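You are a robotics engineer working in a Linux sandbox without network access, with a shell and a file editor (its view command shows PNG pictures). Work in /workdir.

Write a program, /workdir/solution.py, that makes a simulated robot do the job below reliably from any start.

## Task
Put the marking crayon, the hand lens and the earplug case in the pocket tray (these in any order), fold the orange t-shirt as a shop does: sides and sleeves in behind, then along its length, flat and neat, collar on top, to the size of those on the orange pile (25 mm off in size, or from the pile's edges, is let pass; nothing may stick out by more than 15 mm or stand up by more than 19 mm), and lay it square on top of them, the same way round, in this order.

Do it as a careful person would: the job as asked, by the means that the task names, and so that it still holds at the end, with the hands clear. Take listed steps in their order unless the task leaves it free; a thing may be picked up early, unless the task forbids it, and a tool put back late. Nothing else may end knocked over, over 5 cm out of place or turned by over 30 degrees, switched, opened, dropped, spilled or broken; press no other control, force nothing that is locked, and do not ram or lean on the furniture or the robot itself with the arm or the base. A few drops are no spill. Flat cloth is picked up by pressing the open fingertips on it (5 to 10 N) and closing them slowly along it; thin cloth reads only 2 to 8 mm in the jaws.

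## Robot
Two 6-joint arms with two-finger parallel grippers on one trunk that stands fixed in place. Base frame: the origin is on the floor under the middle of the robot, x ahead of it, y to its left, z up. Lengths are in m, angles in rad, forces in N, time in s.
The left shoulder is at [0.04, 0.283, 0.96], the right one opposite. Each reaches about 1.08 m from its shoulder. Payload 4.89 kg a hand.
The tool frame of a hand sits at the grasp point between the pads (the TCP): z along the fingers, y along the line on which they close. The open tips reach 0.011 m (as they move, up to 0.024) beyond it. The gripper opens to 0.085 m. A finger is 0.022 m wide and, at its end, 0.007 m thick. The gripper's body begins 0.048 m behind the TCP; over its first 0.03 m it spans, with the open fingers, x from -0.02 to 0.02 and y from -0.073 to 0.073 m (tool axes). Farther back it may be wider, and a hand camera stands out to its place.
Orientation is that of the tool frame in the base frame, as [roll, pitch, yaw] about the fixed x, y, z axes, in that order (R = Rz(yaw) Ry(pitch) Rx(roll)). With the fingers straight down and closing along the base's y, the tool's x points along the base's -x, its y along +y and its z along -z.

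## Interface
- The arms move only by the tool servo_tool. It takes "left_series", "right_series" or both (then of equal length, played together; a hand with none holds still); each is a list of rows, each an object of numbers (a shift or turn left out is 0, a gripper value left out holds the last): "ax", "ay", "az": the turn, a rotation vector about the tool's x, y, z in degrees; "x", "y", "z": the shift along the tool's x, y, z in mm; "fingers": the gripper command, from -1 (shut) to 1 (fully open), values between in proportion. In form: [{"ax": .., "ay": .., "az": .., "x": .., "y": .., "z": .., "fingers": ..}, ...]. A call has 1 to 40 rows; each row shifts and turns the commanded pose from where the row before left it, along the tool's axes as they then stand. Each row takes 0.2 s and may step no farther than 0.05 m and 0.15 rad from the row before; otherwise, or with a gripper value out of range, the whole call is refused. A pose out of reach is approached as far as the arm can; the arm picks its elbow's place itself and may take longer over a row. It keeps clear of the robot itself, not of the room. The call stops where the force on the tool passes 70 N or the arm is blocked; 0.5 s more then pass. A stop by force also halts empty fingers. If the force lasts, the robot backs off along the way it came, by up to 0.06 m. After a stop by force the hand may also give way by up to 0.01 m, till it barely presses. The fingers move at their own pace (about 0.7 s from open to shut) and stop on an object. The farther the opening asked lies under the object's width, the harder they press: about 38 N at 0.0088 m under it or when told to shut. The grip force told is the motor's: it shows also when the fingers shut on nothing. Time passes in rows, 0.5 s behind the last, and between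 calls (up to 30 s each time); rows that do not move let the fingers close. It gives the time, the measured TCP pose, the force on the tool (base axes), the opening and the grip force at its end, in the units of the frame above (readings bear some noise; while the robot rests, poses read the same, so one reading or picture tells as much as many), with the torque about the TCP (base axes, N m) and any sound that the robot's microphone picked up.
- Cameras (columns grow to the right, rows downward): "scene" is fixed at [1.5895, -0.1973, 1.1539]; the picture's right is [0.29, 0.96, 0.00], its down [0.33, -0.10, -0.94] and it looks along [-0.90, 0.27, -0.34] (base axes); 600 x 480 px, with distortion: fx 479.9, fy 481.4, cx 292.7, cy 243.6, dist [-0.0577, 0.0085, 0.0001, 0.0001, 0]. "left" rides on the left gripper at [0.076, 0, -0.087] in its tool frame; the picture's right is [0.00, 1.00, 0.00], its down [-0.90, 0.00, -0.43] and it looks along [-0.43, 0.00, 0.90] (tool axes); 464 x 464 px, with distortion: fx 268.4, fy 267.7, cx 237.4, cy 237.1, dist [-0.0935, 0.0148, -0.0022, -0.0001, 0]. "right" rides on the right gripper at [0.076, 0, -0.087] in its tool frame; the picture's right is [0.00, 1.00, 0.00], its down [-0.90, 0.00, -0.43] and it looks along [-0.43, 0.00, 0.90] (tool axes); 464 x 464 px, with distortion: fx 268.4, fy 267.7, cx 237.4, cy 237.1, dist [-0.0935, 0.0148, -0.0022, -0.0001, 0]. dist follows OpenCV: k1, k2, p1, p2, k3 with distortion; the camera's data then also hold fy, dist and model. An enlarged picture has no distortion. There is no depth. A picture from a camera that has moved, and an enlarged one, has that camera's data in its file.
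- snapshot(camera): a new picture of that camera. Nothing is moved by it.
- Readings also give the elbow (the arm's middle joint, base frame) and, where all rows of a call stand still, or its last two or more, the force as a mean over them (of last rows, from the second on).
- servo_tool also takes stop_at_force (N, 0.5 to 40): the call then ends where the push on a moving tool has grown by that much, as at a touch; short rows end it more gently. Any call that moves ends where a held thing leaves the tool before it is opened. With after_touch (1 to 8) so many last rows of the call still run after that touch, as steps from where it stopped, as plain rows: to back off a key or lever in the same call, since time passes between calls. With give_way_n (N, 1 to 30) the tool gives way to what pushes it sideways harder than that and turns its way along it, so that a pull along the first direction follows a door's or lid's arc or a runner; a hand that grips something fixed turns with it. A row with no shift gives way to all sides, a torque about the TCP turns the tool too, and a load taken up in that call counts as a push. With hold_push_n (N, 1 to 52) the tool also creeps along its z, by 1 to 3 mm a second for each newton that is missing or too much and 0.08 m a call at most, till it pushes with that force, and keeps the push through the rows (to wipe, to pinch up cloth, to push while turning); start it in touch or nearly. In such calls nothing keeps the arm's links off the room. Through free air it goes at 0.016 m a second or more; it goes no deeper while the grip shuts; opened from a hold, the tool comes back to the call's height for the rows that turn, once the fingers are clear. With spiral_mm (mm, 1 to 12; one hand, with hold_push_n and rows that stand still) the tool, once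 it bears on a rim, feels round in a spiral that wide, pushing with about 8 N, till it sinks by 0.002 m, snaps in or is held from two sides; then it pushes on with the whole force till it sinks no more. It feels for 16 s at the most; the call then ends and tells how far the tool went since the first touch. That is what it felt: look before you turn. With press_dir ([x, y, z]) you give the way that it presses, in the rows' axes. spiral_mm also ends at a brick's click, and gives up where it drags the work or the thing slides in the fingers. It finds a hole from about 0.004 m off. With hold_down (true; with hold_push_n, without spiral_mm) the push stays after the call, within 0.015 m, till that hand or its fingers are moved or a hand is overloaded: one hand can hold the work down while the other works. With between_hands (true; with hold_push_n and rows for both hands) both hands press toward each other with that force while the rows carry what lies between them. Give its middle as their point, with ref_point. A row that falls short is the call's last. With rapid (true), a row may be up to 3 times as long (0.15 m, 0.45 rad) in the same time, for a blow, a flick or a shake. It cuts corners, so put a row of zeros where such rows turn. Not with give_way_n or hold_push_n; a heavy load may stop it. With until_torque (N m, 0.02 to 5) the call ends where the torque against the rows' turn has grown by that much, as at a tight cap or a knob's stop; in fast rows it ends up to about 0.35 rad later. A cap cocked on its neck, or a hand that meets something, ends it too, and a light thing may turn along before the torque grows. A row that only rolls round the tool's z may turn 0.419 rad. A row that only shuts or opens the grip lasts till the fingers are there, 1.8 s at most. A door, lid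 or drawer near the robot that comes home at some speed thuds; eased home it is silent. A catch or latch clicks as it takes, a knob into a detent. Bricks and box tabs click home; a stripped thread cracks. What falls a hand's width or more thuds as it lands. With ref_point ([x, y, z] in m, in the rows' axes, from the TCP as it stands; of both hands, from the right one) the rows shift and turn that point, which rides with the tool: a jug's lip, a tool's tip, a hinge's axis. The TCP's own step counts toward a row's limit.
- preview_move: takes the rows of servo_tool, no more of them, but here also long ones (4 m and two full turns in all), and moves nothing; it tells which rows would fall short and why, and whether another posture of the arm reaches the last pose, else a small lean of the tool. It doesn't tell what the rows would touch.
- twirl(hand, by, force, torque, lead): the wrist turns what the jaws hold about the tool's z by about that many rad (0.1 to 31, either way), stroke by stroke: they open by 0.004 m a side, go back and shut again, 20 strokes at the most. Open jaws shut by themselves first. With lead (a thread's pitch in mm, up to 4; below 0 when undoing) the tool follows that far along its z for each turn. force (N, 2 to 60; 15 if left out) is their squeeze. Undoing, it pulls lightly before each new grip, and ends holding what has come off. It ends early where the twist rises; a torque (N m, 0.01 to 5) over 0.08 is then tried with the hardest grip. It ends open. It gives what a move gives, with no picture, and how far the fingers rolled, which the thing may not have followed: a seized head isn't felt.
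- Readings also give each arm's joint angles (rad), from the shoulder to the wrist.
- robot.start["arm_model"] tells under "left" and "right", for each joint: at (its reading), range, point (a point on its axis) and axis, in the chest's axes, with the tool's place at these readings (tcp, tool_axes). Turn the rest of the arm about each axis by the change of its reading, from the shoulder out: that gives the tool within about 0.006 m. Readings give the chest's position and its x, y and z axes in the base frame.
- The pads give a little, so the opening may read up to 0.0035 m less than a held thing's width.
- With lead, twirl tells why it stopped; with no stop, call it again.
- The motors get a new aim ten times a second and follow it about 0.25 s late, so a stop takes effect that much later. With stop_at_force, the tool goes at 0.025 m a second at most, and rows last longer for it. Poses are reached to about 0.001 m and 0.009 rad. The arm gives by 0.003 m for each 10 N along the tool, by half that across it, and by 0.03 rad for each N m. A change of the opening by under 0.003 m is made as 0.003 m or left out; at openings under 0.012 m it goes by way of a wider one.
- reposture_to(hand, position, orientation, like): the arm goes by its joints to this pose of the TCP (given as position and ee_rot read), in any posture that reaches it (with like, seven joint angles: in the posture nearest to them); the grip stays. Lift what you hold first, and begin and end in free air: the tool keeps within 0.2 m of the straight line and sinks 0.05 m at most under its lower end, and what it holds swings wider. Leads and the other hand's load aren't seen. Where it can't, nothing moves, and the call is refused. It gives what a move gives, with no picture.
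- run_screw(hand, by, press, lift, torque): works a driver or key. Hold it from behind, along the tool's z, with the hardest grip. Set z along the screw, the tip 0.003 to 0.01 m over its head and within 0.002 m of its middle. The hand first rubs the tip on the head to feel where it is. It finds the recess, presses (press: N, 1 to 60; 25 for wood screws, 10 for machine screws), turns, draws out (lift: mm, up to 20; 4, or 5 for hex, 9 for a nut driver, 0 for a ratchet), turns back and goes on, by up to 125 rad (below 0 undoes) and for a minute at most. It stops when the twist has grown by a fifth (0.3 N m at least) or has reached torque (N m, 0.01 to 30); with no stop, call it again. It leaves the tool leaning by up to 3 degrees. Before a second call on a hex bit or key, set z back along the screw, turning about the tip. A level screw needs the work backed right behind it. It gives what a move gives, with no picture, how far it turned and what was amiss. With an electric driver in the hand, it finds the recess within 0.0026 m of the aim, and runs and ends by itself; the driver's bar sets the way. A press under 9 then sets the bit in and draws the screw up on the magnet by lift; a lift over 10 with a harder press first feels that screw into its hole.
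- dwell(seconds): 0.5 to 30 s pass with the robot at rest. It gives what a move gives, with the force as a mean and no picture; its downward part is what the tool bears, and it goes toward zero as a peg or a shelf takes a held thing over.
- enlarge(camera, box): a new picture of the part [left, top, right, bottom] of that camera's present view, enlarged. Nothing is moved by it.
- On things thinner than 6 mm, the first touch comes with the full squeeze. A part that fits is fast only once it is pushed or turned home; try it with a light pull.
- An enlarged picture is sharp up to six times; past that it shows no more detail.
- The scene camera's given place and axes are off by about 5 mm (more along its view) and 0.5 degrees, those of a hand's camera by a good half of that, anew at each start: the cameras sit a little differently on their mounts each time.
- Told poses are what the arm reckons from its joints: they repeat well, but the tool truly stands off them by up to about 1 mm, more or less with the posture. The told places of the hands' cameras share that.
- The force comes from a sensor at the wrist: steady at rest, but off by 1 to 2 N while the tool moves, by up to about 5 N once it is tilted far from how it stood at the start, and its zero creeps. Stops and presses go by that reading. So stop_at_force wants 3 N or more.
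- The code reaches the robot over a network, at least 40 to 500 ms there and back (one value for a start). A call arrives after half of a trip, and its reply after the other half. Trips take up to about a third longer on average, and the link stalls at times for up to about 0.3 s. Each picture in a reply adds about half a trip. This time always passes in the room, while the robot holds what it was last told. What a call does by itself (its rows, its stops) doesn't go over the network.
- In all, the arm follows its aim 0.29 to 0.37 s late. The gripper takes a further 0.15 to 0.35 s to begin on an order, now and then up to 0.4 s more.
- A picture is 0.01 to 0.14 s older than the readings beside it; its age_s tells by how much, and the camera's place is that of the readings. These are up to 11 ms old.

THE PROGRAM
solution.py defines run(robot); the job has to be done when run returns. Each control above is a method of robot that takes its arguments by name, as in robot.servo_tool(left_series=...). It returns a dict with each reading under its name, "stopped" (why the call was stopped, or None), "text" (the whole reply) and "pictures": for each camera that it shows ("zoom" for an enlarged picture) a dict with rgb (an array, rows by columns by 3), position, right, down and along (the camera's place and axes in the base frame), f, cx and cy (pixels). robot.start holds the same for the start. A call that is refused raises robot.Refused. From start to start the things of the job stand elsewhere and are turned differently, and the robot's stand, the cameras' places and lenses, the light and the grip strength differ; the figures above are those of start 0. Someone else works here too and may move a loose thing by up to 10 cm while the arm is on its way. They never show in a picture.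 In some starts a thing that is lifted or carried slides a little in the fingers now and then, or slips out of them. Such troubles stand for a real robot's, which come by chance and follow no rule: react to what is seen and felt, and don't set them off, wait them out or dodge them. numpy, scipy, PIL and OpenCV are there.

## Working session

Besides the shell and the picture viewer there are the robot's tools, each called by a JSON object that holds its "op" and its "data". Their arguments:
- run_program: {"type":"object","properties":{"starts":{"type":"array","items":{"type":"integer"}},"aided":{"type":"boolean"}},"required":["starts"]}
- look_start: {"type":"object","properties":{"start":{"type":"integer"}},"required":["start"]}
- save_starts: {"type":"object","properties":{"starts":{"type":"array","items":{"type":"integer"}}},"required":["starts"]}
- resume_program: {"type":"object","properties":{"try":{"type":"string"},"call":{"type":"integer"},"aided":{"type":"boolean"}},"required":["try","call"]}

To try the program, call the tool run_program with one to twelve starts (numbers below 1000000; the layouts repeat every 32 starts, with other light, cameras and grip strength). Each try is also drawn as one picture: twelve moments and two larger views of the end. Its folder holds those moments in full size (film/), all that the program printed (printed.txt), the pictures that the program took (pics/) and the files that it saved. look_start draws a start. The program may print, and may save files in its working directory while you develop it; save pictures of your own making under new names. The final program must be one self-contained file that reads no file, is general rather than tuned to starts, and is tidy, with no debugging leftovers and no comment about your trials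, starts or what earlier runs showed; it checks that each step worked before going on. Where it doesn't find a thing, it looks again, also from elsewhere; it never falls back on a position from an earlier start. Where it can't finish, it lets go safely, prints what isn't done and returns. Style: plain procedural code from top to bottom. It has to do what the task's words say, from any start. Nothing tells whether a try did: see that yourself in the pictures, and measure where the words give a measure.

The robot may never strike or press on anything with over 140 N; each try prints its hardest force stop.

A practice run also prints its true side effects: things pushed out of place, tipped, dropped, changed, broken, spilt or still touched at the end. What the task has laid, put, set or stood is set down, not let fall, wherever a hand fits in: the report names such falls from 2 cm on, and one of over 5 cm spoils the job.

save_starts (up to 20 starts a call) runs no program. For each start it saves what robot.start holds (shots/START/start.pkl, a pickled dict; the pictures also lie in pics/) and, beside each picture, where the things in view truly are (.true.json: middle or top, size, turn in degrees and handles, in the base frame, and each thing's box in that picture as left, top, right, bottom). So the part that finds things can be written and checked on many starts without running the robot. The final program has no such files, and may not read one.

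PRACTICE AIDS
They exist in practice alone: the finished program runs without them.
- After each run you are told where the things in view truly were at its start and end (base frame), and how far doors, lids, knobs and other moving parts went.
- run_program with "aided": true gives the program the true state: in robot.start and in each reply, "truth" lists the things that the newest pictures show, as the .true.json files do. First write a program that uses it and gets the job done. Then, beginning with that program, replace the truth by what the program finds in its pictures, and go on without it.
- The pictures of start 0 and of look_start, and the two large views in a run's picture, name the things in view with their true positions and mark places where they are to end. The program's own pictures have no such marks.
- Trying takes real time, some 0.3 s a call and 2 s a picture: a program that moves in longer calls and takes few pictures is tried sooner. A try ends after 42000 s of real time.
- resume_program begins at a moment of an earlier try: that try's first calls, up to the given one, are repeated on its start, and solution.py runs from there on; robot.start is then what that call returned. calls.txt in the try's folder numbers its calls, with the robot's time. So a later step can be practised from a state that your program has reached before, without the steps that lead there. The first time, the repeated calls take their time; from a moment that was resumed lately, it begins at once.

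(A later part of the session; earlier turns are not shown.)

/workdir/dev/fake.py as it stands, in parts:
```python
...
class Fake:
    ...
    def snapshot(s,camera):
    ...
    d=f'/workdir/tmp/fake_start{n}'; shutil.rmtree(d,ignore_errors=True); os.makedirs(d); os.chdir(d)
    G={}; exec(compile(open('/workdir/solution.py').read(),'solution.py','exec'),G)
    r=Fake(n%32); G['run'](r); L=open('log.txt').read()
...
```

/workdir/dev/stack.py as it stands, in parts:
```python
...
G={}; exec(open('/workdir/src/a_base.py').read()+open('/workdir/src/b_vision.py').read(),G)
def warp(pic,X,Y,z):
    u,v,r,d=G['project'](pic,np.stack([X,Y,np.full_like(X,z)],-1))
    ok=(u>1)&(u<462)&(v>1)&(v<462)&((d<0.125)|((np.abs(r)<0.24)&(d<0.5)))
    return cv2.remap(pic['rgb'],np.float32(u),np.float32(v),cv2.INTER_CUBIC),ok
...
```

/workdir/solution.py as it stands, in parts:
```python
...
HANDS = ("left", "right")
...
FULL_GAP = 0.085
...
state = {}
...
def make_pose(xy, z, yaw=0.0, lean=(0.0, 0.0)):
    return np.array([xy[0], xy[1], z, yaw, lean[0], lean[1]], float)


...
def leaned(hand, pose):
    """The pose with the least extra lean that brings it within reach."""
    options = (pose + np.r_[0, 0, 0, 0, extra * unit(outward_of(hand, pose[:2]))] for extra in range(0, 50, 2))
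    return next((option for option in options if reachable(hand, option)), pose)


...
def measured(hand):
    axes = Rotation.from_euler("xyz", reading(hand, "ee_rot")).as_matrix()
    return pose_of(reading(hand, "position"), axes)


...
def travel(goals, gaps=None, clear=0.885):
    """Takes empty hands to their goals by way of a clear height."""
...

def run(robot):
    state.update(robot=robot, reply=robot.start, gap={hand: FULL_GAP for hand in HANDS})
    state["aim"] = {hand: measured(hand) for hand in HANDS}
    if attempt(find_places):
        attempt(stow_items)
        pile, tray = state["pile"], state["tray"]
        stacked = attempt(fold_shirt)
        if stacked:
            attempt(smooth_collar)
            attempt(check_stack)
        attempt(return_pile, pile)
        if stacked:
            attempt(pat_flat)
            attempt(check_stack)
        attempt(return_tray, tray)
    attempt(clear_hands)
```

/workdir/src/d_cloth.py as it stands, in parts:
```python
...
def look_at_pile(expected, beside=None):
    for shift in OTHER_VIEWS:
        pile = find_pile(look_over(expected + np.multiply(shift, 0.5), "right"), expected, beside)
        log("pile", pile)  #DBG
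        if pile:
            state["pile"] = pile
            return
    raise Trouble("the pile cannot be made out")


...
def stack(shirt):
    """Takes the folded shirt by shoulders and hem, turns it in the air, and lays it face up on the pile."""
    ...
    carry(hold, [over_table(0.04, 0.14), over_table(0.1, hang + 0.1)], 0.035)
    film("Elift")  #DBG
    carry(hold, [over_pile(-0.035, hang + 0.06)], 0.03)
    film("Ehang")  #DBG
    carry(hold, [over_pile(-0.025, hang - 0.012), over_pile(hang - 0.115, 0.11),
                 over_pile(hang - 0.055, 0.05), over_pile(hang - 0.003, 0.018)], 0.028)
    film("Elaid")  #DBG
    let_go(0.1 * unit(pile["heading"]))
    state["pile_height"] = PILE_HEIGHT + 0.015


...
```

```bash
cd /workdir; for d in runs/023_*; do echo $d "[$(cat $d/printed.txt | tr '\n' '|')]" $(ls $d/pics | wc -l) $(ls $d/pics | tail -4 | tr '\n' ' '); done; ls runs/023_start3200 runs/023_start3200/film; tail -30 runs/023_start3200/calls.txt | cut -c1-160; cat dev/judge.py
```

```text
runs/023_start3200 [] 86 293_left.json 293_left.png 301_left.json 301_left.png
runs/023_start3234 [] 100 324_left.json 324_left.png 331_left.json 331_left.png
runs/023_start3268 [] 96 317_left.json 317_left.png 324_left.json 324_left.png
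runs/023_start3302 [] 106 338_right.json 338_right.png 340_left.json 340_left.png
runs/023_start3336 [] 102 330_left.json 330_left.png 337_left.json 337_left.png
runs/023_start3373 [] 90 301_left.json 301_left.png 308_left.json 308_left.png
runs/023_start3407 [] 86 290_left.json 290_left.png 298_left.json 298_left.png
runs/023_start3441 [] 114 343_left.json 343_left.png 351_left.json 351_left.png
runs/023_start3477 [] 106 327_right.json 327_right.png 329_left.json 329_left.png
runs/023_start3516 [] 112 339_left.json 339_left.png 346_left.json 346_left.png
runs/023_start3200:
calls.txt
film
film.png
pics
printed.txt
solution.py

runs/023_start3200/film:
00_0s.png
01_26s.png
02_49s.png
03_79s.png
04_108s.png
05_135s.png
06_169s.png
07_213s.png
08_268s.png
09_351s.png
10_438s.png
11_520s.png
228 470.7 s servo_tool
229 472.3 s servo_tool
230 473.6 s servo_tool
231 475.6 s servo_tool
232 477.1 s servo_tool
233 478.5 s servo_tool
234 480.8 s servo_tool
235 482.4 s servo_tool
236 483.8 s servo_tool
237 486.4 s servo_tool
238 487.9 s servo_tool
239 489.2 s servo_tool
240 491.4 s servo_tool
241 492.9 s servo_tool
242 494.3 s servo_tool
243 496.0 s servo_tool
244 497.6 s servo_tool
245 498.9 s servo_tool
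246 501.3 s servo_tool
247 501.6 s snapshot
248 503.6 s servo_tool
249 503.9 s snapshot
250 505.9 s servo_tool
251 507.7 s servo_tool
252 509.8 s servo_tool
253 513.4 s servo_tool
254 514.9 s servo_tool
255 517.1 s servo_tool
256 517.5 s snapshot
257 519.5 s servo_tool
"""python3 dev/judge.py RUN [tag]: true shirt corners in the frame of the pile's top body"""
import sys,glob,pickle,re,numpy as np
sys.path.insert(0,'/workdir/dev')
from stack import G
run=sys.argv[1]; tag=sys.argv[2] if len(sys.argv)>2 else 'S1'
for d in sorted(glob.glob(f'/workdir/runs/{run}_start*'),key=lambda d:int(d.split('start')[-1])):
    fs=sorted(glob.glob(f'{d}/p*_{tag}_*.pkl'))
    if not fs: continue
    allf=sorted(glob.glob(f'{d}/p*.pkl')); sh=None; pile=None
    for f in allf[:allf.index(fs[-1])+1][::-1]:
        T=pickle.load(open(f,'rb'))[1] or []
        sh=sh or next((t for t in T if t['name']=='orange t-shirt'),None)
        pile=next((t for t in T if t['name']=='folded orange t-shirt' and t['centre'][2]>.76),None)
        if pile: break
    l=[l for l in open(d+'/log.txt') if '] stack ' in l][0]
    m=re.search(r"\[\s*([-\d.]+)\s*,\s*([-\d.]+)\s*\]\), 'length': ([\d.]+), 'width': ([\d.]+), 'heading': ([-\d.]+)",l); cx,cy,ln,w,h=map(float,m.groups())
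    o,hh=np.array(pile['centre'][:2]),pile['yaw']+90
    loc=lambda p:np.round(G['turned'](np.array(p)[...,:2]-o,-hh)*1000).astype(int)
    c=loc(sh['corners']); c=c[np.lexsort((c[:,1],c[:,0]>0))]
    print(d.split('start')[-1],f[-22:-4].split('/')[-1],'meas',loc([cx,cy]),round(h-hh,1),'corners',c.tolist(),'neck',loc(sh['neck']),'hem',loc(sh['own_corners'])[:2,0],'top',sh['top_z'])
```

View /workdir/runs/023_start3516/film.png

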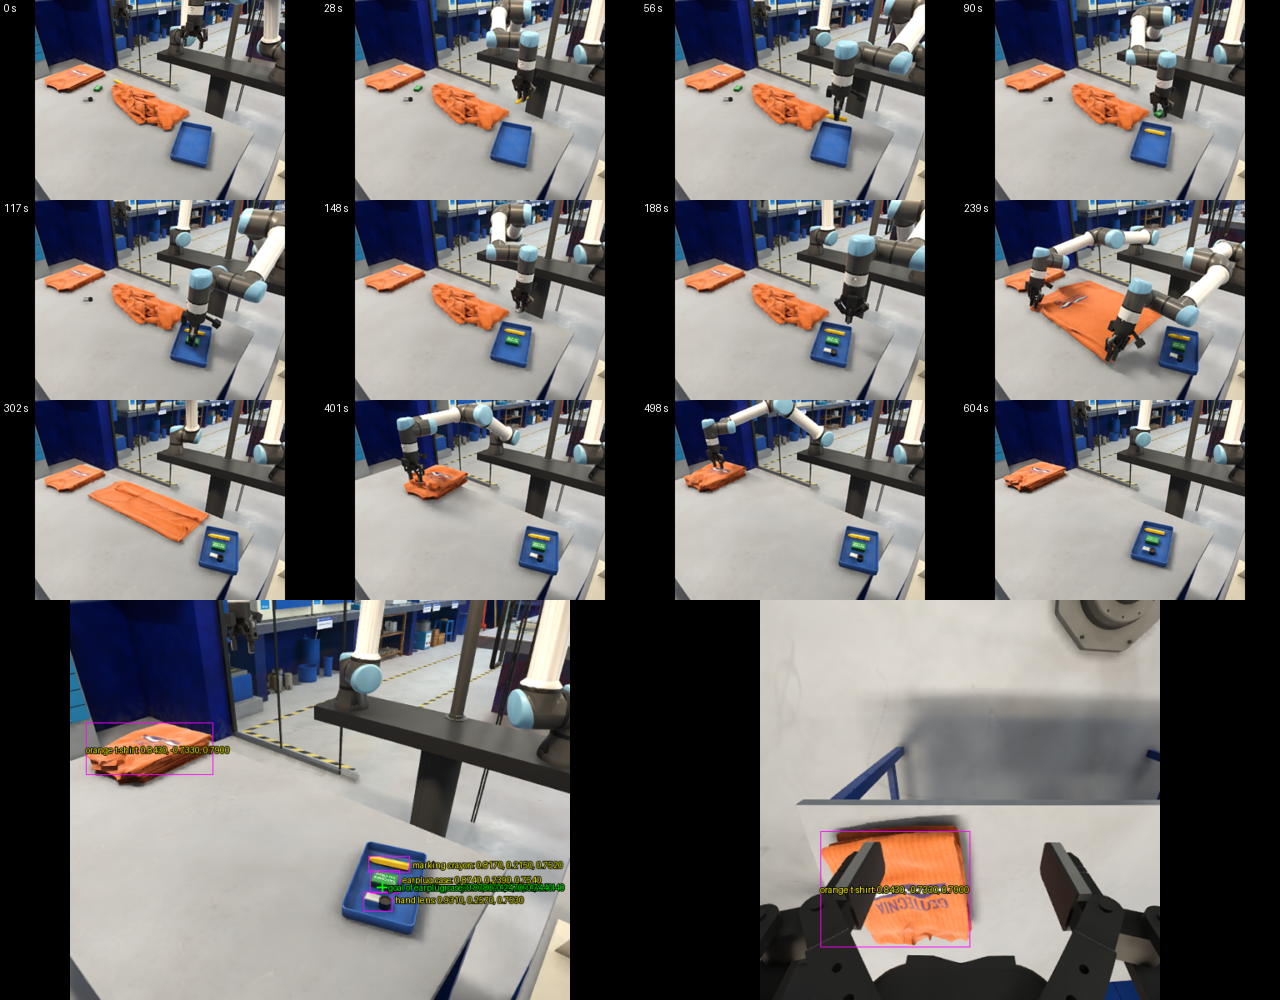

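```bash
cd /workdir && cat runs/023_start3516/pics/339_left.json; cat dev/stack.py dev/ends.py; ls runs/023_start3516/pics | grep png | tr '\n' ' '
```

```text
{"position": [0.6468, 0.4213, 1.2887], "right": [-0.0033, 1.0, -0.0025], "down": [0.7927, 0.0041, 0.6096], "along": [0.6096, -0.0, -0.7927], "f": 268.4, "cx": 237.4, "cy": 237.1, "fy": 267.7, "dist": [-0.0935, 0.0148, -0.0022, -0.0001, 0], "model": "radial", "age_s": 0.04}"""python3 dev/stack.py RUN out.png starts tag : ortho + stereo height map of the stack, pile outline drawn"""
import sys,glob,pickle,re,cv2,numpy as np
G={}; exec(open('/workdir/src/a_base.py').read()+open('/workdir/src/b_vision.py').read(),G)
def warp(pic,X,Y,z):
    u,v,r,d=G['project'](pic,np.stack([X,Y,np.full_like(X,z)],-1))
    ok=(u>1)&(u<462)&(v>1)&(v<462)&((d<0.125)|((np.abs(r)<0.24)&(d<0.5)))
    return cv2.remap(pic['rgb'],np.float32(u),np.float32(v),cv2.INTER_CUBIC),ok
def height(p,q,X,Y,zs):
    C=[]
    for z in zs:
        (a,oa),(b,ob)=warp(p,X,Y,z),warp(q,X,Y,z)
        a,b=[np.log(i.astype(np.float32).sum(2)+10) for i in (a,b)]
        a,b=[cv2.GaussianBlur(i,(0,0),.8)-cv2.GaussianBlur(i,(0,0),4) for i in (a,b)]
        f=lambda i:cv2.GaussianBlur(i,(0,0),5)
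        c=f(a*b)/np.sqrt(f(a*a)*f(b*b)+1e-10)
        C.append(cv2.GaussianBlur(c,(0,0),3)*(oa&ob))
    C=np.array(C); return np.array(zs)[C.argmax(0)],C.max(0)
if __name__=='__main__':
    run,out,starts,tag=sys.argv[1:5]; cells=[]
    for s in starts.split(','):
        d=f'/workdir/runs/{run}_start{s}'; L=open(d+'/log.txt').read()
        l=[l for l in L.splitlines() if '] stack ' in l][0]
        if tag in('S2','S3','S5'): l=[x for x in L.splitlines() if '] pile {' in x][-1]
        m=re.search(r"\[\s*([-\d.]+)\s*,\s*([-\d.]+)\s*\]\), 'length': ([\d.]+), 'width': ([\d.]+), 'heading': ([-\d.]+)",l)
        cx,cy,ln,w,h=map(float,m.groups()); res=.001
        A,B=np.meshgrid(np.arange(-.225,.225,res),np.arange(-.185,.185,res),indexing='ij')
        P=np.array([cx,cy])+G['turned'](np.stack([A,B],-1),h); X,Y=P[...,0],P[...,1]
        fs=sorted(glob.glob(f'{d}/p*_{tag}_right.pkl'))
        if len(fs)<2: continue
        p,q=[pickle.load(open(f,'rb'))[0] for f in fs[:2]]
        Z,C=height(p,q,X,Y,np.arange(.77,.845,.002))
        (a,_),(b,_)=warp(p,X,Y,.795),warp(q,X,Y,.795); im=np.where((B<0)[...,None],a,b)[...,::-1].copy()
        hm=cv2.applyColorMap(np.uint8(np.clip((Z-.779)/.05,0,1)*255),cv2.COLORMAP_JET); hm[C<.35]=0
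        for i in (im,hm):
            cv2.rectangle(i,(int(185-w*500),int(225-ln*500)),(int(185+w*500),int(225+ln*500)),(255,255,255),1)
        ins=(np.abs(A)<.15)&(np.abs(B)<.12)&(C>.4)
        cv2.putText(im,f'{s} {tag}',(3,14),0,.5,(0,0,0),2); cv2.putText(hm,'med %.0f p90 %.0f'%tuple((np.percentile(Z[ins],[50,90])-.779)*1000),(3,14),0,.5,(255,255,255),1)
        cells.append(np.vstack([im,hm]))
    cv2.imwrite(out,np.hstack(cells))
"""python3 dev/ends.py RUN out.png starts tags [cols] : ortho crops (pile frame as measured for 'stack') of right-hand pictures with these tags"""
import sys,glob,pickle,re,cv2,numpy as np
sys.path.insert(0,'/workdir/dev')
from stack import G,warp
run,out,starts,tags=sys.argv[1:5]; cells=[]; tags=tags.split(','); cols=int(sys.argv[5]) if len(sys.argv)>5 else len(tags)
if starts=='all': starts=','.join(sorted((d.split('start')[-1] for d in glob.glob(f'/workdir/runs/{run}_start*')),key=int))
for s in starts.split(','):
    d=f'/workdir/runs/{run}_start{s}'; L=open(d+'/log.txt').read()
    l=[l for l in L.splitlines() if '] stack ' in l]
    for tag in tags:
        im=np.zeros((300,247,3),np.uint8)
        fs=sorted(glob.glob(f'{d}/p*_{tag}_right.pkl'))
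        if l and fs:
            ll=l[0] if tag not in('S2','S3','S5') else [x for x in L.splitlines() if '] pile {' in x][-1]
            m=re.search(r"\[\s*([-\d.]+)\s*,\s*([-\d.]+)\s*\]\), 'length': ([\d.]+), 'width': ([\d.]+), 'heading': ([-\d.]+)",ll)
            cx,cy,ln,w,h=map(float,m.groups()); res=.0015
            A,B=np.meshgrid(np.arange(300)*res-.225,np.arange(247)*res-.185,indexing='ij')
            P=np.array([cx,cy])+G['turned'](np.stack([A,B],-1),h); X,Y=P[...,0],P[...,1]
            ps=[pickle.load(open(f,'rb'))[0] for f in fs[:2]]
            a,b=warp(ps[0],X,Y,.79)[0],warp(ps[-1],X,Y,.79)[0]; im=np.where((B<0)[...,None],a,b)[...,::-1].copy()
            cv2.rectangle(im,(int((.185-w/2)/res),int((.225-ln/2)/res)),(int((.185+w/2)/res),int((.225+ln/2)/res)),(255,255,255),1)
        cv2.putText(im,f'{s} {tag}',(3,12),0,.45,(0,0,0),2); cells.append(im)
while len(cells)%cols: cells.append(cells[0]*0)
cv2.imwrite(out,np.vstack([np.hstack(cells[i:i+cols]) for i in range(0,len(cells),cols)]))
000_left.png 000_right.png 000_scene.png 002_left.png 003_right.png 006_left.png 007_right.png 009_left.png 010_right.png 015_right.png 029_left.png 030_right.png 035_left.png 043_left.png 050_left.png 051_right.png 056_right.png 071_left.png 072_right.png 077_left.png 084_left.png 091_left.png 093_right.png 098_right.png 112_left.png 113_right.png 117_left.png 124_left.png 131_left.png 132_right.png 141_left.png 143_left.png 145_left.png 147_right.png 164_right.png 179_right.png 193_right.png 204_right.png 209_right.png 212_right.png 220_right.png 222_right.png 236_right.png 242_right.png 248_right.png 252_right.png 256_right.png 258_right.png 260_right.png 267_right.png 275_right.png 332_right.png 335_left.png 337_left.png 339_left.png 346_left.png 
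```

```bash
cd /workdir && cat > dev/fin.py <<'EOF'
"""python3 dev/fin.py RUN out.png starts|all [cols] [res]: final-build runs: ortho crop of the last right-hand picture"""
import sys,glob,json,cv2,numpy as np
sys.path.insert(0,'/workdir/dev')
from stack import G,warp
def load(f):
    p={k:np.array(v) if isinstance(v,list) else v for k,v in json.load(open(f[:-3]+'json')).items()}
    p['rgb']=cv2.imread(f)[...,::-1].copy(); return p
if __name__=='__main__':
    run,out,starts=sys.argv[1:4]; cols=int(sys.argv[4]) if len(sys.argv)>4 else 5; res=float(sys.argv[5]) if len(sys.argv)>5 else .0012
    if starts=='all': starts=','.join(sorted((d.split('start')[-1] for d in glob.glob(f'/workdir/runs/{run}_start*')),key=int))
    cells=[]
    for s in starts.split(','):
        fs=sorted(glob.glob(f'/workdir/runs/{run}_start{s}/pics/*_right.png'))
        G['state']['pile_height']=.039; bare=G['find_pile'](load(fs[1]))
        p=load(fs[-1]); G['state']['pile_height']=.054; r=G['find_pile'](p)
        f=lambda r:r and 'c(%.3f %.3f) L%.3f W%.3f h%.1f'%(*r['centre'],r['length'],r['width'],r['heading'])
        print(s,'bare',f(bare),'| end',f(r),'| moved %.3f'%np.linalg.norm(bare['centre']-r['centre']) if bare else '')
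        A,B=np.meshgrid(np.arange(-.225,.225,res),np.arange(-.185,.185,res),indexing='ij')
        P=r['centre']+G['turned'](np.stack([A,B],-1),r['heading'])
        im=warp(p,P[...,0],P[...,1],.79)[0][...,::-1].copy()
        cv2.putText(im,s,(3,14),0,.5,(0,0,0),2); cells.append(im)
    while len(cells)%cols: cells.append(cells[0]*0)
    cv2.imwrite(out,np.vstack([np.hstack(cells[i:i+cols]) for i in range(0,len(cells),cols)]))
EOF
python3 dev/fin.py 023 tmp/fin023.png all 5
```

```text
3200 bare c(0.836 -0.542) L0.360 W0.285 h6.3 | end c(0.827 -0.532) L0.353 W0.295 h9.0 | moved 0.013
3234 bare c(0.784 -0.502) L0.364 W0.283 h-1.9 | end c(0.773 -0.496) L0.378 W0.295 h2.7 | moved 0.013
3268 bare None | end c(0.891 -0.692) L0.364 W0.299 h11.0 
3302 bare None | end c(0.941 -0.582) L0.368 W0.297 h-1.9 
3336 bare None | end c(0.826 -0.742) L0.366 W0.300 h1.7 
3373 bare None | end c(0.914 -0.561) L0.364 W0.283 h5.0 
3407 bare c(0.867 -0.587) L0.360 W0.286 h5.2 | end c(0.866 -0.579) L0.365 W0.289 h7.8 | moved 0.008
3441 bare None | end c(0.909 -0.688) L0.370 W0.294 h5.6 
3477 bare None | end c(0.920 -0.672) L0.381 W0.291 h9.4 
3516 bare None | end c(0.854 -0.735) L0.360 W0.292 h8.1 
```

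View /workdir/tmp/fin023.png

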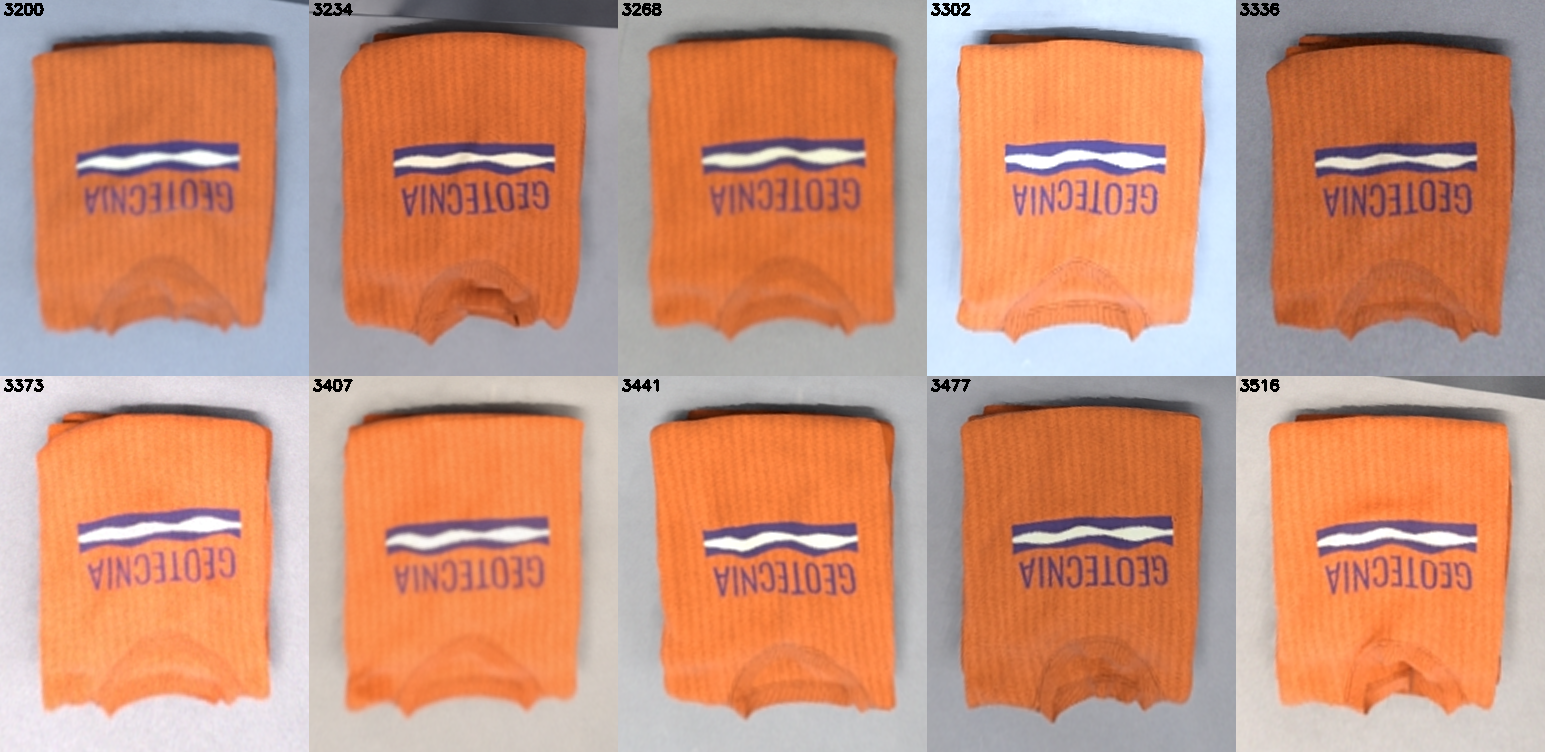

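```bash
cd /workdir
cat > dev/measure_tail.py <<'EOF'


def run(robot):
    import pickle
    state.update(robot=robot, reply=robot.start, gap={hand: FULL_GAP for hand in HANDS}, pile_height=0.054)
    state["aim"] = {hand: measured(hand) for hand in HANDS}
    seen = []

    def shoot(camera):
        reply = robot.snapshot(camera=camera)
        pickle.dump((dict(reply["pictures"][camera], camera=camera), reply.get("truth")), open("m%d_%s.pkl" % (len(seen), camera), "wb"))
        seen.append(reply.get("truth"))
        for t in reply.get("truth") or []:
            if "shirt" in t["name"]:
                print(camera, {k: v for k, v in t.items() if k != "box"})
        return reply

    shoot("scene")
    shirt = next(t for t in shoot("right")["truth"] + seen[0] if t["name"] == "orange t-shirt")
    c = shirt["centre"]
    for dy in (-0.07, 0.07):
        travel({"right": leaned("right", make_pose((min(c[0] + 0.02, 0.86), c[1] + dy), 1.12))})
        shoot("right")
    travel({"right": leaned("right", make_pose((c[0] - 0.36, c[1]), 0.93, 0, (35, 0)))})
    shoot("right")
EOF
python3 - <<'EOF'
t=open('/workdir/tmp/final_023.py').read()
t=t[:t.index('def run(robot)')].rstrip()+'\n'+open('/workdir/dev/measure_tail.py').read()
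open('/workdir/dev/measure.py','w').write(t); open('/workdir/solution.py','w').write(t)
EOF
for s in 3516 3477 3234; do tail -1 runs/023_start$s/calls.txt; done
```

```text
302 603.5 s servo_tool
286 525.3 s servo_tool
286 571.0 s servo_tool
```

{"op": "resume_program", "data": {"try": "023_start3516", "call": 302, "aided": true}}

```text
start 3516: the program ran to its end; ended at 611 s after 8 calls; force stops 0; side effects: none; picture: runs/024_start3516/film.png
truly, at the start (base frame, m): marking crayon middle [0.7, -0.448, 0.748], turned 177.0 degrees; pocket tray top [0.884, 0.246, 0.744], turned -69.0 degrees; hand lens middle [0.965, -0.41, 0.749], turned -136.0 degrees; earplug case middle [0.848, -0.476, 0.75], turned 28.0 degrees; orange t-shirt middle [0.798, -0.137, 0.758], its own corners (two of the hem, then the upper outer ends) [[0.863, 0.119, 0.742], [0.875, 0.053, 0.742], [0.907, -0.026, 0.773], [0.725, -0.13, 0.768]], the middle of its top edge [0.824, -0.289, 0.755], 28% lying open
truly, at the end (base frame, m): marking crayon middle [0.817, 0.215, 0.752], turned 20.0 degrees; pocket tray top [0.878, 0.247, 0.744], turned -70.0 degrees; hand lens middle [0.931, 0.257, 0.753], turned -163.0 degrees; earplug case middle [0.874, 0.239, 0.754], turned -70.0 degrees; orange t-shirt middle [0.843, -0.733, 0.79], its own corners (two of the hem, then the upper outer ends) [[0.954, -0.679, 0.793], [0.937, -0.778, 0.791], [0.919, -0.682, 0.804], [0.934, -0.648, 0.789]], the middle of its top edge [0.996, -0.692, 0.8], 28% lying open; folded orange t-shirt middle [0.865, -0.737, 0.769], turned -82.0 degrees; folded orange t-shirt middle [0.868, -0.726, 0.749], turned -85.0 degrees
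0.954, -0.679, 0.793], [0.937, -0.778, 0.791], [0.919, -0.682, 0.804], [0.934, -0.648, 0.789]], 'lies_open': 0.28, 'neck': [0.996, -0.692, 0.8]}
right {'name': 'orange t-shirt', 'centre': [0.843, -0.733, 0.79], 'corners': [[0.712, -0.901, 0.79], [1.039, -0.842, 0.788], [1.005, -0.595, 0.794], [0.668, -0.623, 0.786]], 'top_z': 0.81, 'own_corners': [[0.954, -0.679, 0.793], [0.937, -0.778, 0.791], [0.919, -0.682, 0.804], [0.934, -0.648, 0.789]], 'lies_open': 0.28, 'neck': [0.996, -0.692, 0.8]}
right {'name': 'orange t-shirt', 'centre': [0.843, -0.733, 0.79], 'corners': [[0.712, -0.901, 0.79], [1.039, -0.842, 0.788], [1.005, -0.595, 0.794], [0.668, -0.623, 0.786]], 'top_z': 0.81, 'own_corners': [[0.954, -0.679, 0.793], [0.937, -0.778, 0.791], [0.919, -0.682, 0.804], [0.934, -0.648, 0.789]], 'lies_open': 0.28, 'neck': [0.996, -0.692, 0.8]}
right {'name': 'folded orange t-shirt', 'centre': [0.865, -0.737, 0.769], 'size': [0.286, 0.372, 0.02], 'yaw': -82.0, 'tilt': 0, 'foot_top_z': [0.76, 0.779]}
right {'name': 'folded orange t-shirt', 'centre': [0.868, -0.726, 0.749], 'size': [0.286, 0.372, 0.02], 'yaw': -85.0, 'tilt': 0, 'foot_top_z': [0.736, 0.762]}
right {'name': 'orange t-shirt', 'centre': [0.843, -0.733, 0.79], 'corners': [[0.712, -0.901, 0.79], [1.039, -0.842, 0.788], [1.005, -0.595, 0.794], [0.668, -0.623, 0.786]], 'top_z': 0.81, 'own_corners': [[0.954, -0.679, 0.793], [0.937, -0.778, 0.791], [0.919, -0.682, 0.804], [0.934, -0.648, 0.789]], 'lies_open': 0.28, 'neck': [0.996, -0.692, 0.8]}
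right {'name': 'folded orange t-shirt', 'centre': [0.865, -0.737, 0.769], 'size': [0.286, 0.372, 0.02], 'yaw': -82.0, 'tilt': 0, 'foot_top_z': [0.76, 0.779]}
right {'name': 'folded orange t-shirt', 'centre': [0.868, -0.726, 0.749], 'size': [0.286, 0.372, 0.02], 'yaw': -85.0, 'tilt': 0, 'foot_top_z': [0.736, 0.762]}
right {'name': 'orange t-shirt', 'centre': [0.843, -0.733, 0.79], 'corners': [[0.712, -0.901, 0.79], [1.039, -0.842, 0.788], [1.005, -0.595, 0.794], [0.668, -0.623, 0.786]], 'top_z': 0.81, 'own_corners': [[0.954, -0.679, 0.793], [0.937, -0.778, 0.791], [0.919, -0.682, 0.804], [0.934, -0.648, 0.789]], 'lies_open': 0.28, 'neck': [0.996, -0.692, 0.8]}
right {'name': 'folded orange t-shirt', 'centre': [0.865, -0.737, 0.769], 'size': [0.286, 0.372, 0.02], 'yaw': -82.0, 'tilt': 0, 'foot_top_z': [0.76, 0.779]}
right {'name': 'folded orange t-shirt', 'centre': [0.868, -0.726, 0.749], 'size': [0.286, 0.372, 0.02], 'yaw': -85.0, 'tilt': 0, 'foot_top_z': [0.736, 0.762]}
```

```bash
cd /workdir && ls runs | tail -4 && cmp solution.py dev/measure.py && echo "solution.py = measuring stub"; cat > dev/meas.py <<'EOF'
"""python3 dev/meas.py DIR...: true end state of resumed tries in the frame of the pile's top shirt (mm)"""
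import sys,glob,pickle,numpy as np
sys.path.insert(0,'/workdir/dev')
from stack import G
for d in sys.argv[1:]:
    T=[t for f in sorted(glob.glob(d+'/m*.pkl')) for t in pickle.load(open(f,'rb'))[1] or []]
    sh=[t for t in T if t['name']=='orange t-shirt'][-1]
    pile=[t for t in T if t['name']=='folded orange t-shirt' and t['centre'][2]>.76]
    if not pile: print(d,'no pile truth',sh); continue
    pile=pile[-1]; o,h=np.array(pile['centre'][:2]),pile['yaw']+90
    loc=lambda p:np.round(G['turned'](np.array(p)[...,:2]-o,-h)*1000).astype(int)
    c=loc(sh['corners']); c=c[np.lexsort((c[:,1],c[:,0]>0))]
    print(d.split('start')[-1],'corners',c.tolist(),'span',np.ptp(c,axis=0),'middle',loc(sh['centre']),'neck',loc(sh['neck']),'top',sh['top_z'],'(pile +-186 x +-143, top .779)')
EOF
python3 dev/meas.py runs/024_start3516; ls runs/024_start3516/pics
```

```text
023_start3441
023_start3477
023_start3516
024_start3516
solution.py = measuring stub
3516 corners [[-174, -141], [-179, 140], [158, -128], [158, 121]] span [337 281] middle [-21   7] neck [136  26] top 0.81 (pile +-186 x +-143, top .779)
349_scene.json
349_scene.png
350_right.json
350_right.png
352_right.json
352_right.png
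354_right.json
354_right.png
356_right.json
356_right.png
```

```bash
cd /workdir && stat -c '%y %n' dev/measure.py runs/024_start3516/m0_scene.pkl runs/024_start3516/film.png
```

```text
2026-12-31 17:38:38.862622395 +0000 dev/measure.py
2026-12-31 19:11:01.051697313 +0000 runs/024_start3516/m0_scene.pkl
1970-01-01 00:00:00.000000000 +0000 runs/024_start3516/film.png
```

{"op": "resume_program", "data": {"try": "023_start3477", "call": 286, "aided": true}}

```text
start 3477: the program ran to its end; ended at 532 s after 8 calls; force stops 0; side effects: none; picture: runs/025_start3477/film.png
truly, at the start (base frame, m): marking crayon middle [0.699, -0.433, 0.748], turned -106.0 degrees; pocket tray top [0.718, 0.303, 0.744], turned -91.0 degrees; hand lens middle [0.963, -0.41, 0.749], turned -65.0 degrees; earplug case middle [0.884, -0.333, 0.75], turned -17.0 degrees; orange t-shirt middle [0.708, -0.086, 0.758], its own corners (two of the hem, then the upper outer ends) [[0.763, 0.172, 0.742], [0.778, 0.106, 0.742], [0.813, 0.028, 0.773], [0.635, -0.082, 0.768]], the middle of its top edge [0.74, -0.237, 0.755], 28% lying open; pocket tray middle [0.718, 0.303, 0.755], turned -91.0 degrees
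truly, at the end (base frame, m): marking crayon middle [0.656, 0.306, 0.752], turned 179.0 degrees; pocket tray top [0.718, 0.303, 0.744], turned -91.0 degrees; hand lens middle [0.779, 0.305, 0.753], turned 180.0 degrees; earplug case middle [0.717, 0.305, 0.754], turned -90.0 degrees; orange t-shirt middle [0.901, -0.673, 0.789], its own corners (two of the hem, then the upper outer ends) [[0.985, -0.575, 0.795], [0.997, -0.7, 0.791], [0.99, -0.622, 0.792], [0.985, -0.65, 0.786]], the middle of its top edge [1.07, -0.632, 0.791], 29% lying open; folded orange t-shirt middle [0.921, -0.681, 0.769], turned -82.0 degrees; folded orange t-shirt middle [0.924, -0.669, 0.749], turned -84.0 degrees; blue depth block middle [0.61, 0.85, 0.763], turned -180.0 degrees
rt', 'centre': [0.901, -0.673, 0.789], 'corners': [[0.776, -0.838, 0.802], [1.1, -0.78, 0.787], [1.061, -0.522, 0.789], [0.724, -0.562, 0.803]], 'top_z': 0.81, 'own_corners': [[0.985, -0.575, 0.795], [0.997, -0.7, 0.791], [0.99, -0.622, 0.792], [0.985, -0.65, 0.786]], 'lies_open': 0.29, 'neck': [1.07, -0.632, 0.791]}
right {'name': 'orange t-shirt', 'centre': [0.901, -0.673, 0.789], 'corners': [[0.776, -0.838, 0.802], [1.1, -0.78, 0.787], [1.061, -0.522, 0.789], [0.724, -0.562, 0.803]], 'top_z': 0.81, 'own_corners': [[0.985, -0.575, 0.795], [0.997, -0.7, 0.791], [0.99, -0.622, 0.792], [0.985, -0.65, 0.786]], 'lies_open': 0.29, 'neck': [1.07, -0.632, 0.791]}
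right {'name': 'orange t-shirt', 'centre': [0.901, -0.673, 0.789], 'corners': [[0.776, -0.838, 0.802], [1.1, -0.78, 0.787], [1.061, -0.522, 0.789], [0.724, -0.562, 0.803]], 'top_z': 0.81, 'own_corners': [[0.985, -0.575, 0.795], [0.997, -0.7, 0.791], [0.99, -0.622, 0.792], [0.985, -0.65, 0.786]], 'lies_open': 0.29, 'neck': [1.07, -0.632, 0.791]}
right {'name': 'folded orange t-shirt', 'centre': [0.921, -0.681, 0.769], 'size': [0.286, 0.372, 0.02], 'yaw': -82.0, 'tilt': 0, 'foot_top_z': [0.76, 0.779]}
right {'name': 'folded orange t-shirt', 'centre': [0.924, -0.669, 0.749], 'size': [0.286, 0.372, 0.02], 'yaw': -84.0, 'tilt': 0, 'foot_top_z': [0.736, 0.762]}
right {'name': 'orange t-shirt', 'centre': [0.901, -0.673, 0.789], 'corners': [[0.776, -0.838, 0.802], [1.1, -0.78, 0.787], [1.061, -0.522, 0.789], [0.724, -0.562, 0.803]], 'top_z': 0.81, 'own_corners': [[0.985, -0.575, 0.795], [0.997, -0.7, 0.791], [0.99, -0.622, 0.792], [0.985, -0.65, 0.786]], 'lies_open': 0.29, 'neck': [1.07, -0.632, 0.791]}
right {'name': 'folded orange t-shirt', 'centre': [0.924, -0.669, 0.749], 'size': [0.286, 0.372, 0.02], 'yaw': -84.0, 'tilt': 0, 'foot_top_z': [0.736, 0.762]}
right {'name': 'orange t-shirt', 'centre': [0.901, -0.673, 0.789], 'corners': [[0.776, -0.838, 0.802], [1.1, -0.78, 0.787], [1.061, -0.522, 0.789], [0.724, -0.562, 0.803]], 'top_z': 0.81, 'own_corners': [[0.985, -0.575, 0.795], [0.997, -0.7, 0.791], [0.99, -0.622, 0.792], [0.985, -0.65, 0.786]], 'lies_open': 0.29, 'neck': [1.07, -0.632, 0.791]}
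right {'name': 'folded orange t-shirt', 'centre': [0.921, -0.681, 0.769], 'size': [0.286, 0.372, 0.02], 'yaw': -82.0, 'tilt': 0, 'foot_top_z': [0.76, 0.779]}
right {'name': 'folded orange t-shirt', 'centre': [0.924, -0.669, 0.749], 'size': [0.286, 0.372, 0.02], 'yaw': -84.0, 'tilt': 0, 'foot_top_z': [0.736, 0.762]}
```

{"op": "resume_program", "data": {"try": "023_start3234", "call": 286, "aided": true}}

```text
start 3234: the program ran to its end; ended at 577 s after 8 calls; force stops 0; side effects: none; picture: runs/026_start3234/film.png
truly, at the start (base frame, m): marking crayon middle [0.684, -0.238, 0.748], turned -107.0 degrees; pocket tray top [0.789, 0.451, 0.744], turned -117.0 degrees; hand lens middle [0.913, -0.162, 0.749], turned -80.0 degrees; earplug case middle [0.801, -0.269, 0.75], turned 24.0 degrees; orange t-shirt middle [0.836, 0.035, 0.758], its own corners (two of the hem, then the upper outer ends) [[0.928, 0.282, 0.742], [0.933, 0.215, 0.742], [0.957, 0.133, 0.773], [0.764, 0.049, 0.768]], the middle of its top edge [0.846, -0.119, 0.755], 28% lying open; folded orange t-shirt middle [0.799, -0.506, 0.769], turned -91.0 degrees; folded orange t-shirt middle [0.805, -0.504, 0.749], turned -94.0 degrees; pocket tray middle [0.789, 0.451, 0.755], turned -117.0 degrees
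truly, at the end (base frame, m): marking crayon middle [0.732, 0.479, 0.752], turned -27.0 degrees; pocket tray top [0.789, 0.457, 0.744], turned -118.0 degrees; hand lens middle [0.84, 0.421, 0.753], turned -30.0 degrees; earplug case middle [0.787, 0.453, 0.754], turned 62.0 degrees; orange t-shirt middle [0.764, -0.498, 0.79], its own corners (two of the hem, then the upper outer ends) [[0.878, -0.445, 0.789], [0.864, -0.56, 0.791], [0.853, -0.463, 0.796], [0.864, -0.487, 0.785]], the middle of its top edge [0.916, -0.477, 0.781], 29% lying open; folded orange t-shirt middle [0.788, -0.498, 0.769], turned -89.0 degrees; folded orange t-shirt middle [0.794, -0.495, 0.749], turned -92.0 degrees
0.811, 'own_corners': [[0.878, -0.445, 0.789], [0.864, -0.56, 0.791], [0.853, -0.463, 0.796], [0.864, -0.487, 0.785]], 'lies_open': 0.29, 'neck': [0.916, -0.477, 0.781]}
right {'name': 'folded orange t-shirt', 'centre': [0.788, -0.498, 0.769], 'size': [0.286, 0.372, 0.02], 'yaw': -89.0, 'tilt': 0, 'foot_top_z': [0.76, 0.779]}
right {'name': 'folded orange t-shirt', 'centre': [0.794, -0.495, 0.749], 'size': [0.286, 0.372, 0.02], 'yaw': -92.0, 'tilt': 0, 'foot_top_z': [0.736, 0.762]}
right {'name': 'orange t-shirt', 'centre': [0.764, -0.498, 0.79], 'corners': [[0.623, -0.634, 0.802], [0.945, -0.629, 0.784], [0.939, -0.381, 0.795], [0.606, -0.364, 0.803]], 'top_z': 0.811, 'own_corners': [[0.878, -0.445, 0.789], [0.864, -0.56, 0.791], [0.853, -0.463, 0.796], [0.864, -0.487, 0.785]], 'lies_open': 0.29, 'neck': [0.916, -0.477, 0.781]}
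right {'name': 'folded orange t-shirt', 'centre': [0.788, -0.498, 0.769], 'size': [0.286, 0.372, 0.02], 'yaw': -89.0, 'tilt': 0, 'foot_top_z': [0.76, 0.779]}
right {'name': 'folded orange t-shirt', 'centre': [0.794, -0.495, 0.749], 'size': [0.286, 0.372, 0.02], 'yaw': -92.0, 'tilt': 0, 'foot_top_z': [0.736, 0.762]}
right {'name': 'orange t-shirt', 'centre': [0.764, -0.498, 0.79], 'corners': [[0.623, -0.634, 0.802], [0.945, -0.629, 0.784], [0.939, -0.381, 0.795], [0.606, -0.364, 0.803]], 'top_z': 0.811, 'own_corners': [[0.878, -0.445, 0.789], [0.864, -0.56, 0.791], [0.853, -0.463, 0.796], [0.864, -0.487, 0.785]], 'lies_open': 0.29, 'neck': [0.916, -0.477, 0.781]}
right {'name': 'folded orange t-shirt', 'centre': [0.788, -0.498, 0.769], 'size': [0.286, 0.372, 0.02], 'yaw': -89.0, 'tilt': 0, 'foot_top_z': [0.76, 0.779]}
right {'name': 'folded orange t-shirt', 'centre': [0.794, -0.495, 0.749], 'size': [0.286, 0.372, 0.02], 'yaw': -92.0, 'tilt': 0, 'foot_top_z': [0.736, 0.762]}
right {'name': 'orange t-shirt', 'centre': [0.764, -0.498, 0.79], 'corners': [[0.623, -0.634, 0.802], [0.945, -0.629, 0.784], [0.939, -0.381, 0.795], [0.606, -0.364, 0.803]], 'top_z': 0.811, 'own_corners': [[0.878, -0.445, 0.789], [0.864, -0.56, 0.791], [0.853, -0.463, 0.796], [0.864, -0.487, 0.785]], 'lies_open': 0.29, 'neck': [0.916, -0.477, 0.781]}
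right {'name': 'folded orange t-shirt', 'centre': [0.788, -0.498, 0.769], 'size': [0.286, 0.372, 0.02], 'yaw': -89.0, 'tilt': 0, 'foot_top_z': [0.76, 0.779]}
right {'name': 'folded orange t-shirt', 'centre': [0.794, -0.495, 0.749], 'size': [0.286, 0.372, 0.02], 'yaw': -92.0, 'tilt': 0, 'foot_top_z': [0.736, 0.762]}
```

```bash
cd /workdir && cp tmp/final_023.py solution.py && cmp solution.py runs/023_start3200/solution.py && echo "final program restored"; python3 dev/meas.py runs/024_* runs/025_* runs/026_*
```

```text
final program restored
3516 corners [[-174, -141], [-179, 140], [158, -128], [158, 121]] span [337 281] middle [-21   7] neck [136  26] top 0.81 (pile +-186 x +-143, top .779)
3477 corners [[-165, -135], [-179, 145], [163, -123], [161, 138]] span [342 280] middle [-19  11] neck [154  28] top 0.81 (pile +-186 x +-143, top .779)
3234 corners [[-167, -133], [-180, 137], [155, -134], [153, 114]] span [335 271] middle [-24   0] neck [128  19] top 0.811 (pile +-186 x +-143, top .779)
```

```bash
cd /workdir && cmp solution.py runs/023_start3200/solution.py && echo "solution.py = program of the ten tries"
cat > dev/prof.py <<'EOF'
"""like-for-like outline of the bare pile (last look before the lay) and of the end stack, plus a sheet of both"""
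import sys,glob,cv2,numpy as np
sys.path.insert(0,'/workdir/dev')
from stack import G,warp
from fin import load
def crop(p,r,z,res=.001):
    A,B=np.meshgrid(np.arange(-.225,.225,res),np.arange(-.185,.185,res),indexing='ij')
    P=r['centre']+G['turned'](np.stack([A,B],-1),r['heading']); im=warp(p,P[...,0],P[...,1],z)[0]
    h,s,v=cv2.split(cv2.cvtColor(im.astype(np.float32)/255,cv2.COLOR_RGB2HSV))
    m=(h>3)&(h<36)&(s>.45); m=cv2.morphologyEx(m.astype(np.uint8),cv2.MORPH_OPEN,np.ones((3,3)))
    c=max(cv2.findContours(m,cv2.RETR_EXTERNAL,cv2.CHAIN_APPROX_SIMPLE)[0],key=cv2.contourArea)
    m=cv2.drawContours(m*0,[c],-1,1,-1)>0
    bright=m&(v>.8*np.median(v[m]))
    fold=np.median([A[:,j][bright[:,j]].min() for j in range(105,266,10)])
    tip=A[m].max(); sh=[np.median([A[:,j][m[:,j]].max() for j in js]) for js in(range(65,85),range(280,300))]
    w=np.median([np.ptp(B[i][m[i]]) for i in range(80,340,10)])
    return im[...,::-1].copy(),np.round(np.array([tip-fold,sh[0]-fold,sh[1]-fold,w])*1000).astype(int)
rows=[[],[]]
for d in sorted(glob.glob('/workdir/runs/023_start*')):
    fs=sorted(glob.glob(d+'/pics/*_right.png')); G['state']['pile_height']=.039; best=None
    for f in fs[1:-4]:
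        p=load(f); r=G['find_pile'](p)
        if r and r['length']>.34 and r['width']<.295 and abs(r['heading'])<25 and int(f.split('/')[-1][:3])<int(fs[-1].split('/')[-1][:3])-135:
            off=abs(p['position'][1]-r['centre'][1])
            if best is None or off<best[0]: best=(off,p,r)
    p=load(fs[-1]); G['state']['pile_height']=.054; r=G['find_pile'](p)
    b,mb=crop(best[1],best[2],.776); e,me=crop(p,r,.795)
    print(d[-4:],'fold->collar tip, ->shoulders, width: pile',mb,' shirt',me,' diff',me-mb)
    rows[0].append(cv2.resize(b,None,fx=.42,fy=.42,interpolation=cv2.INTER_AREA)); rows[1].append(cv2.resize(e,None,fx=.42,fy=.42,interpolation=cv2.INTER_AREA))
sc=[]
for d in sorted(glob.glob('/workdir/runs/023_start*')):
    im=cv2.imread(sorted(glob.glob(d+'/film/*.png'))[-1]); im=cv2.resize(im,(310,248),interpolation=cv2.INTER_AREA); cv2.putText(im,d[-4:],(3,14),0,.5,(255,255,255),2); sc.append(im)
top=np.vstack([np.hstack(r) for r in rows]); bot=np.vstack([np.hstack(sc[:5]),np.hstack(sc[5:])])
cv2.imwrite('/workdir/tmp/prof.png',np.vstack([cv2.resize(top,(bot.shape[1],top.shape[0])),bot]))
EOF
timeout 400 python3 dev/prof.py
```

```text
solution.py = program of the ten tries
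3200 fold->collar tip, ->shoulders, width: pile [343 326 321 274]  shirt [339 336 330 284]  diff [-4 10  9 10]
3234 fold->collar tip, ->shoulders, width: pile [348 329 325 276]  shirt [364 343 344 284]  diff [16 14 19  8]
3268 fold->collar tip, ->shoulders, width: pile [346 329 326 279]  shirt [350 336 335 288]  diff [4 7 9 9]
3302 fold->collar tip, ->shoulders, width: pile [346 327 324 270]  shirt [350 337 329 283]  diff [ 4 10  5 13]
3336 fold->collar tip, ->shoulders, width: pile [345 326 323 276]  shirt [345 330 336 284]  diff [ 0  4 13  8]
3373 fold->collar tip, ->shoulders, width: pile [348 329 325 273]  shirt [351 339 329 271]  diff [ 3 10  4 -2]
3407 fold->collar tip, ->shoulders, width: pile [345 326 322 278]  shirt [354 342 332 279]  diff [ 9 16 10  1]
3441 fold->collar tip, ->shoulders, width: pile [344 326 321 275]  shirt [355 334 345 278]  diff [11  8 24  3]
3477 fold->collar tip, ->shoulders, width: pile [352 333 327 279]  shirt [369 349 345 280]  diff [17 16 18  1]
3516 fold->collar tip, ->shoulders, width: pile [348 328 326 278]  shirt [349 338 341 280]  diff [ 1 10 15  2]
```

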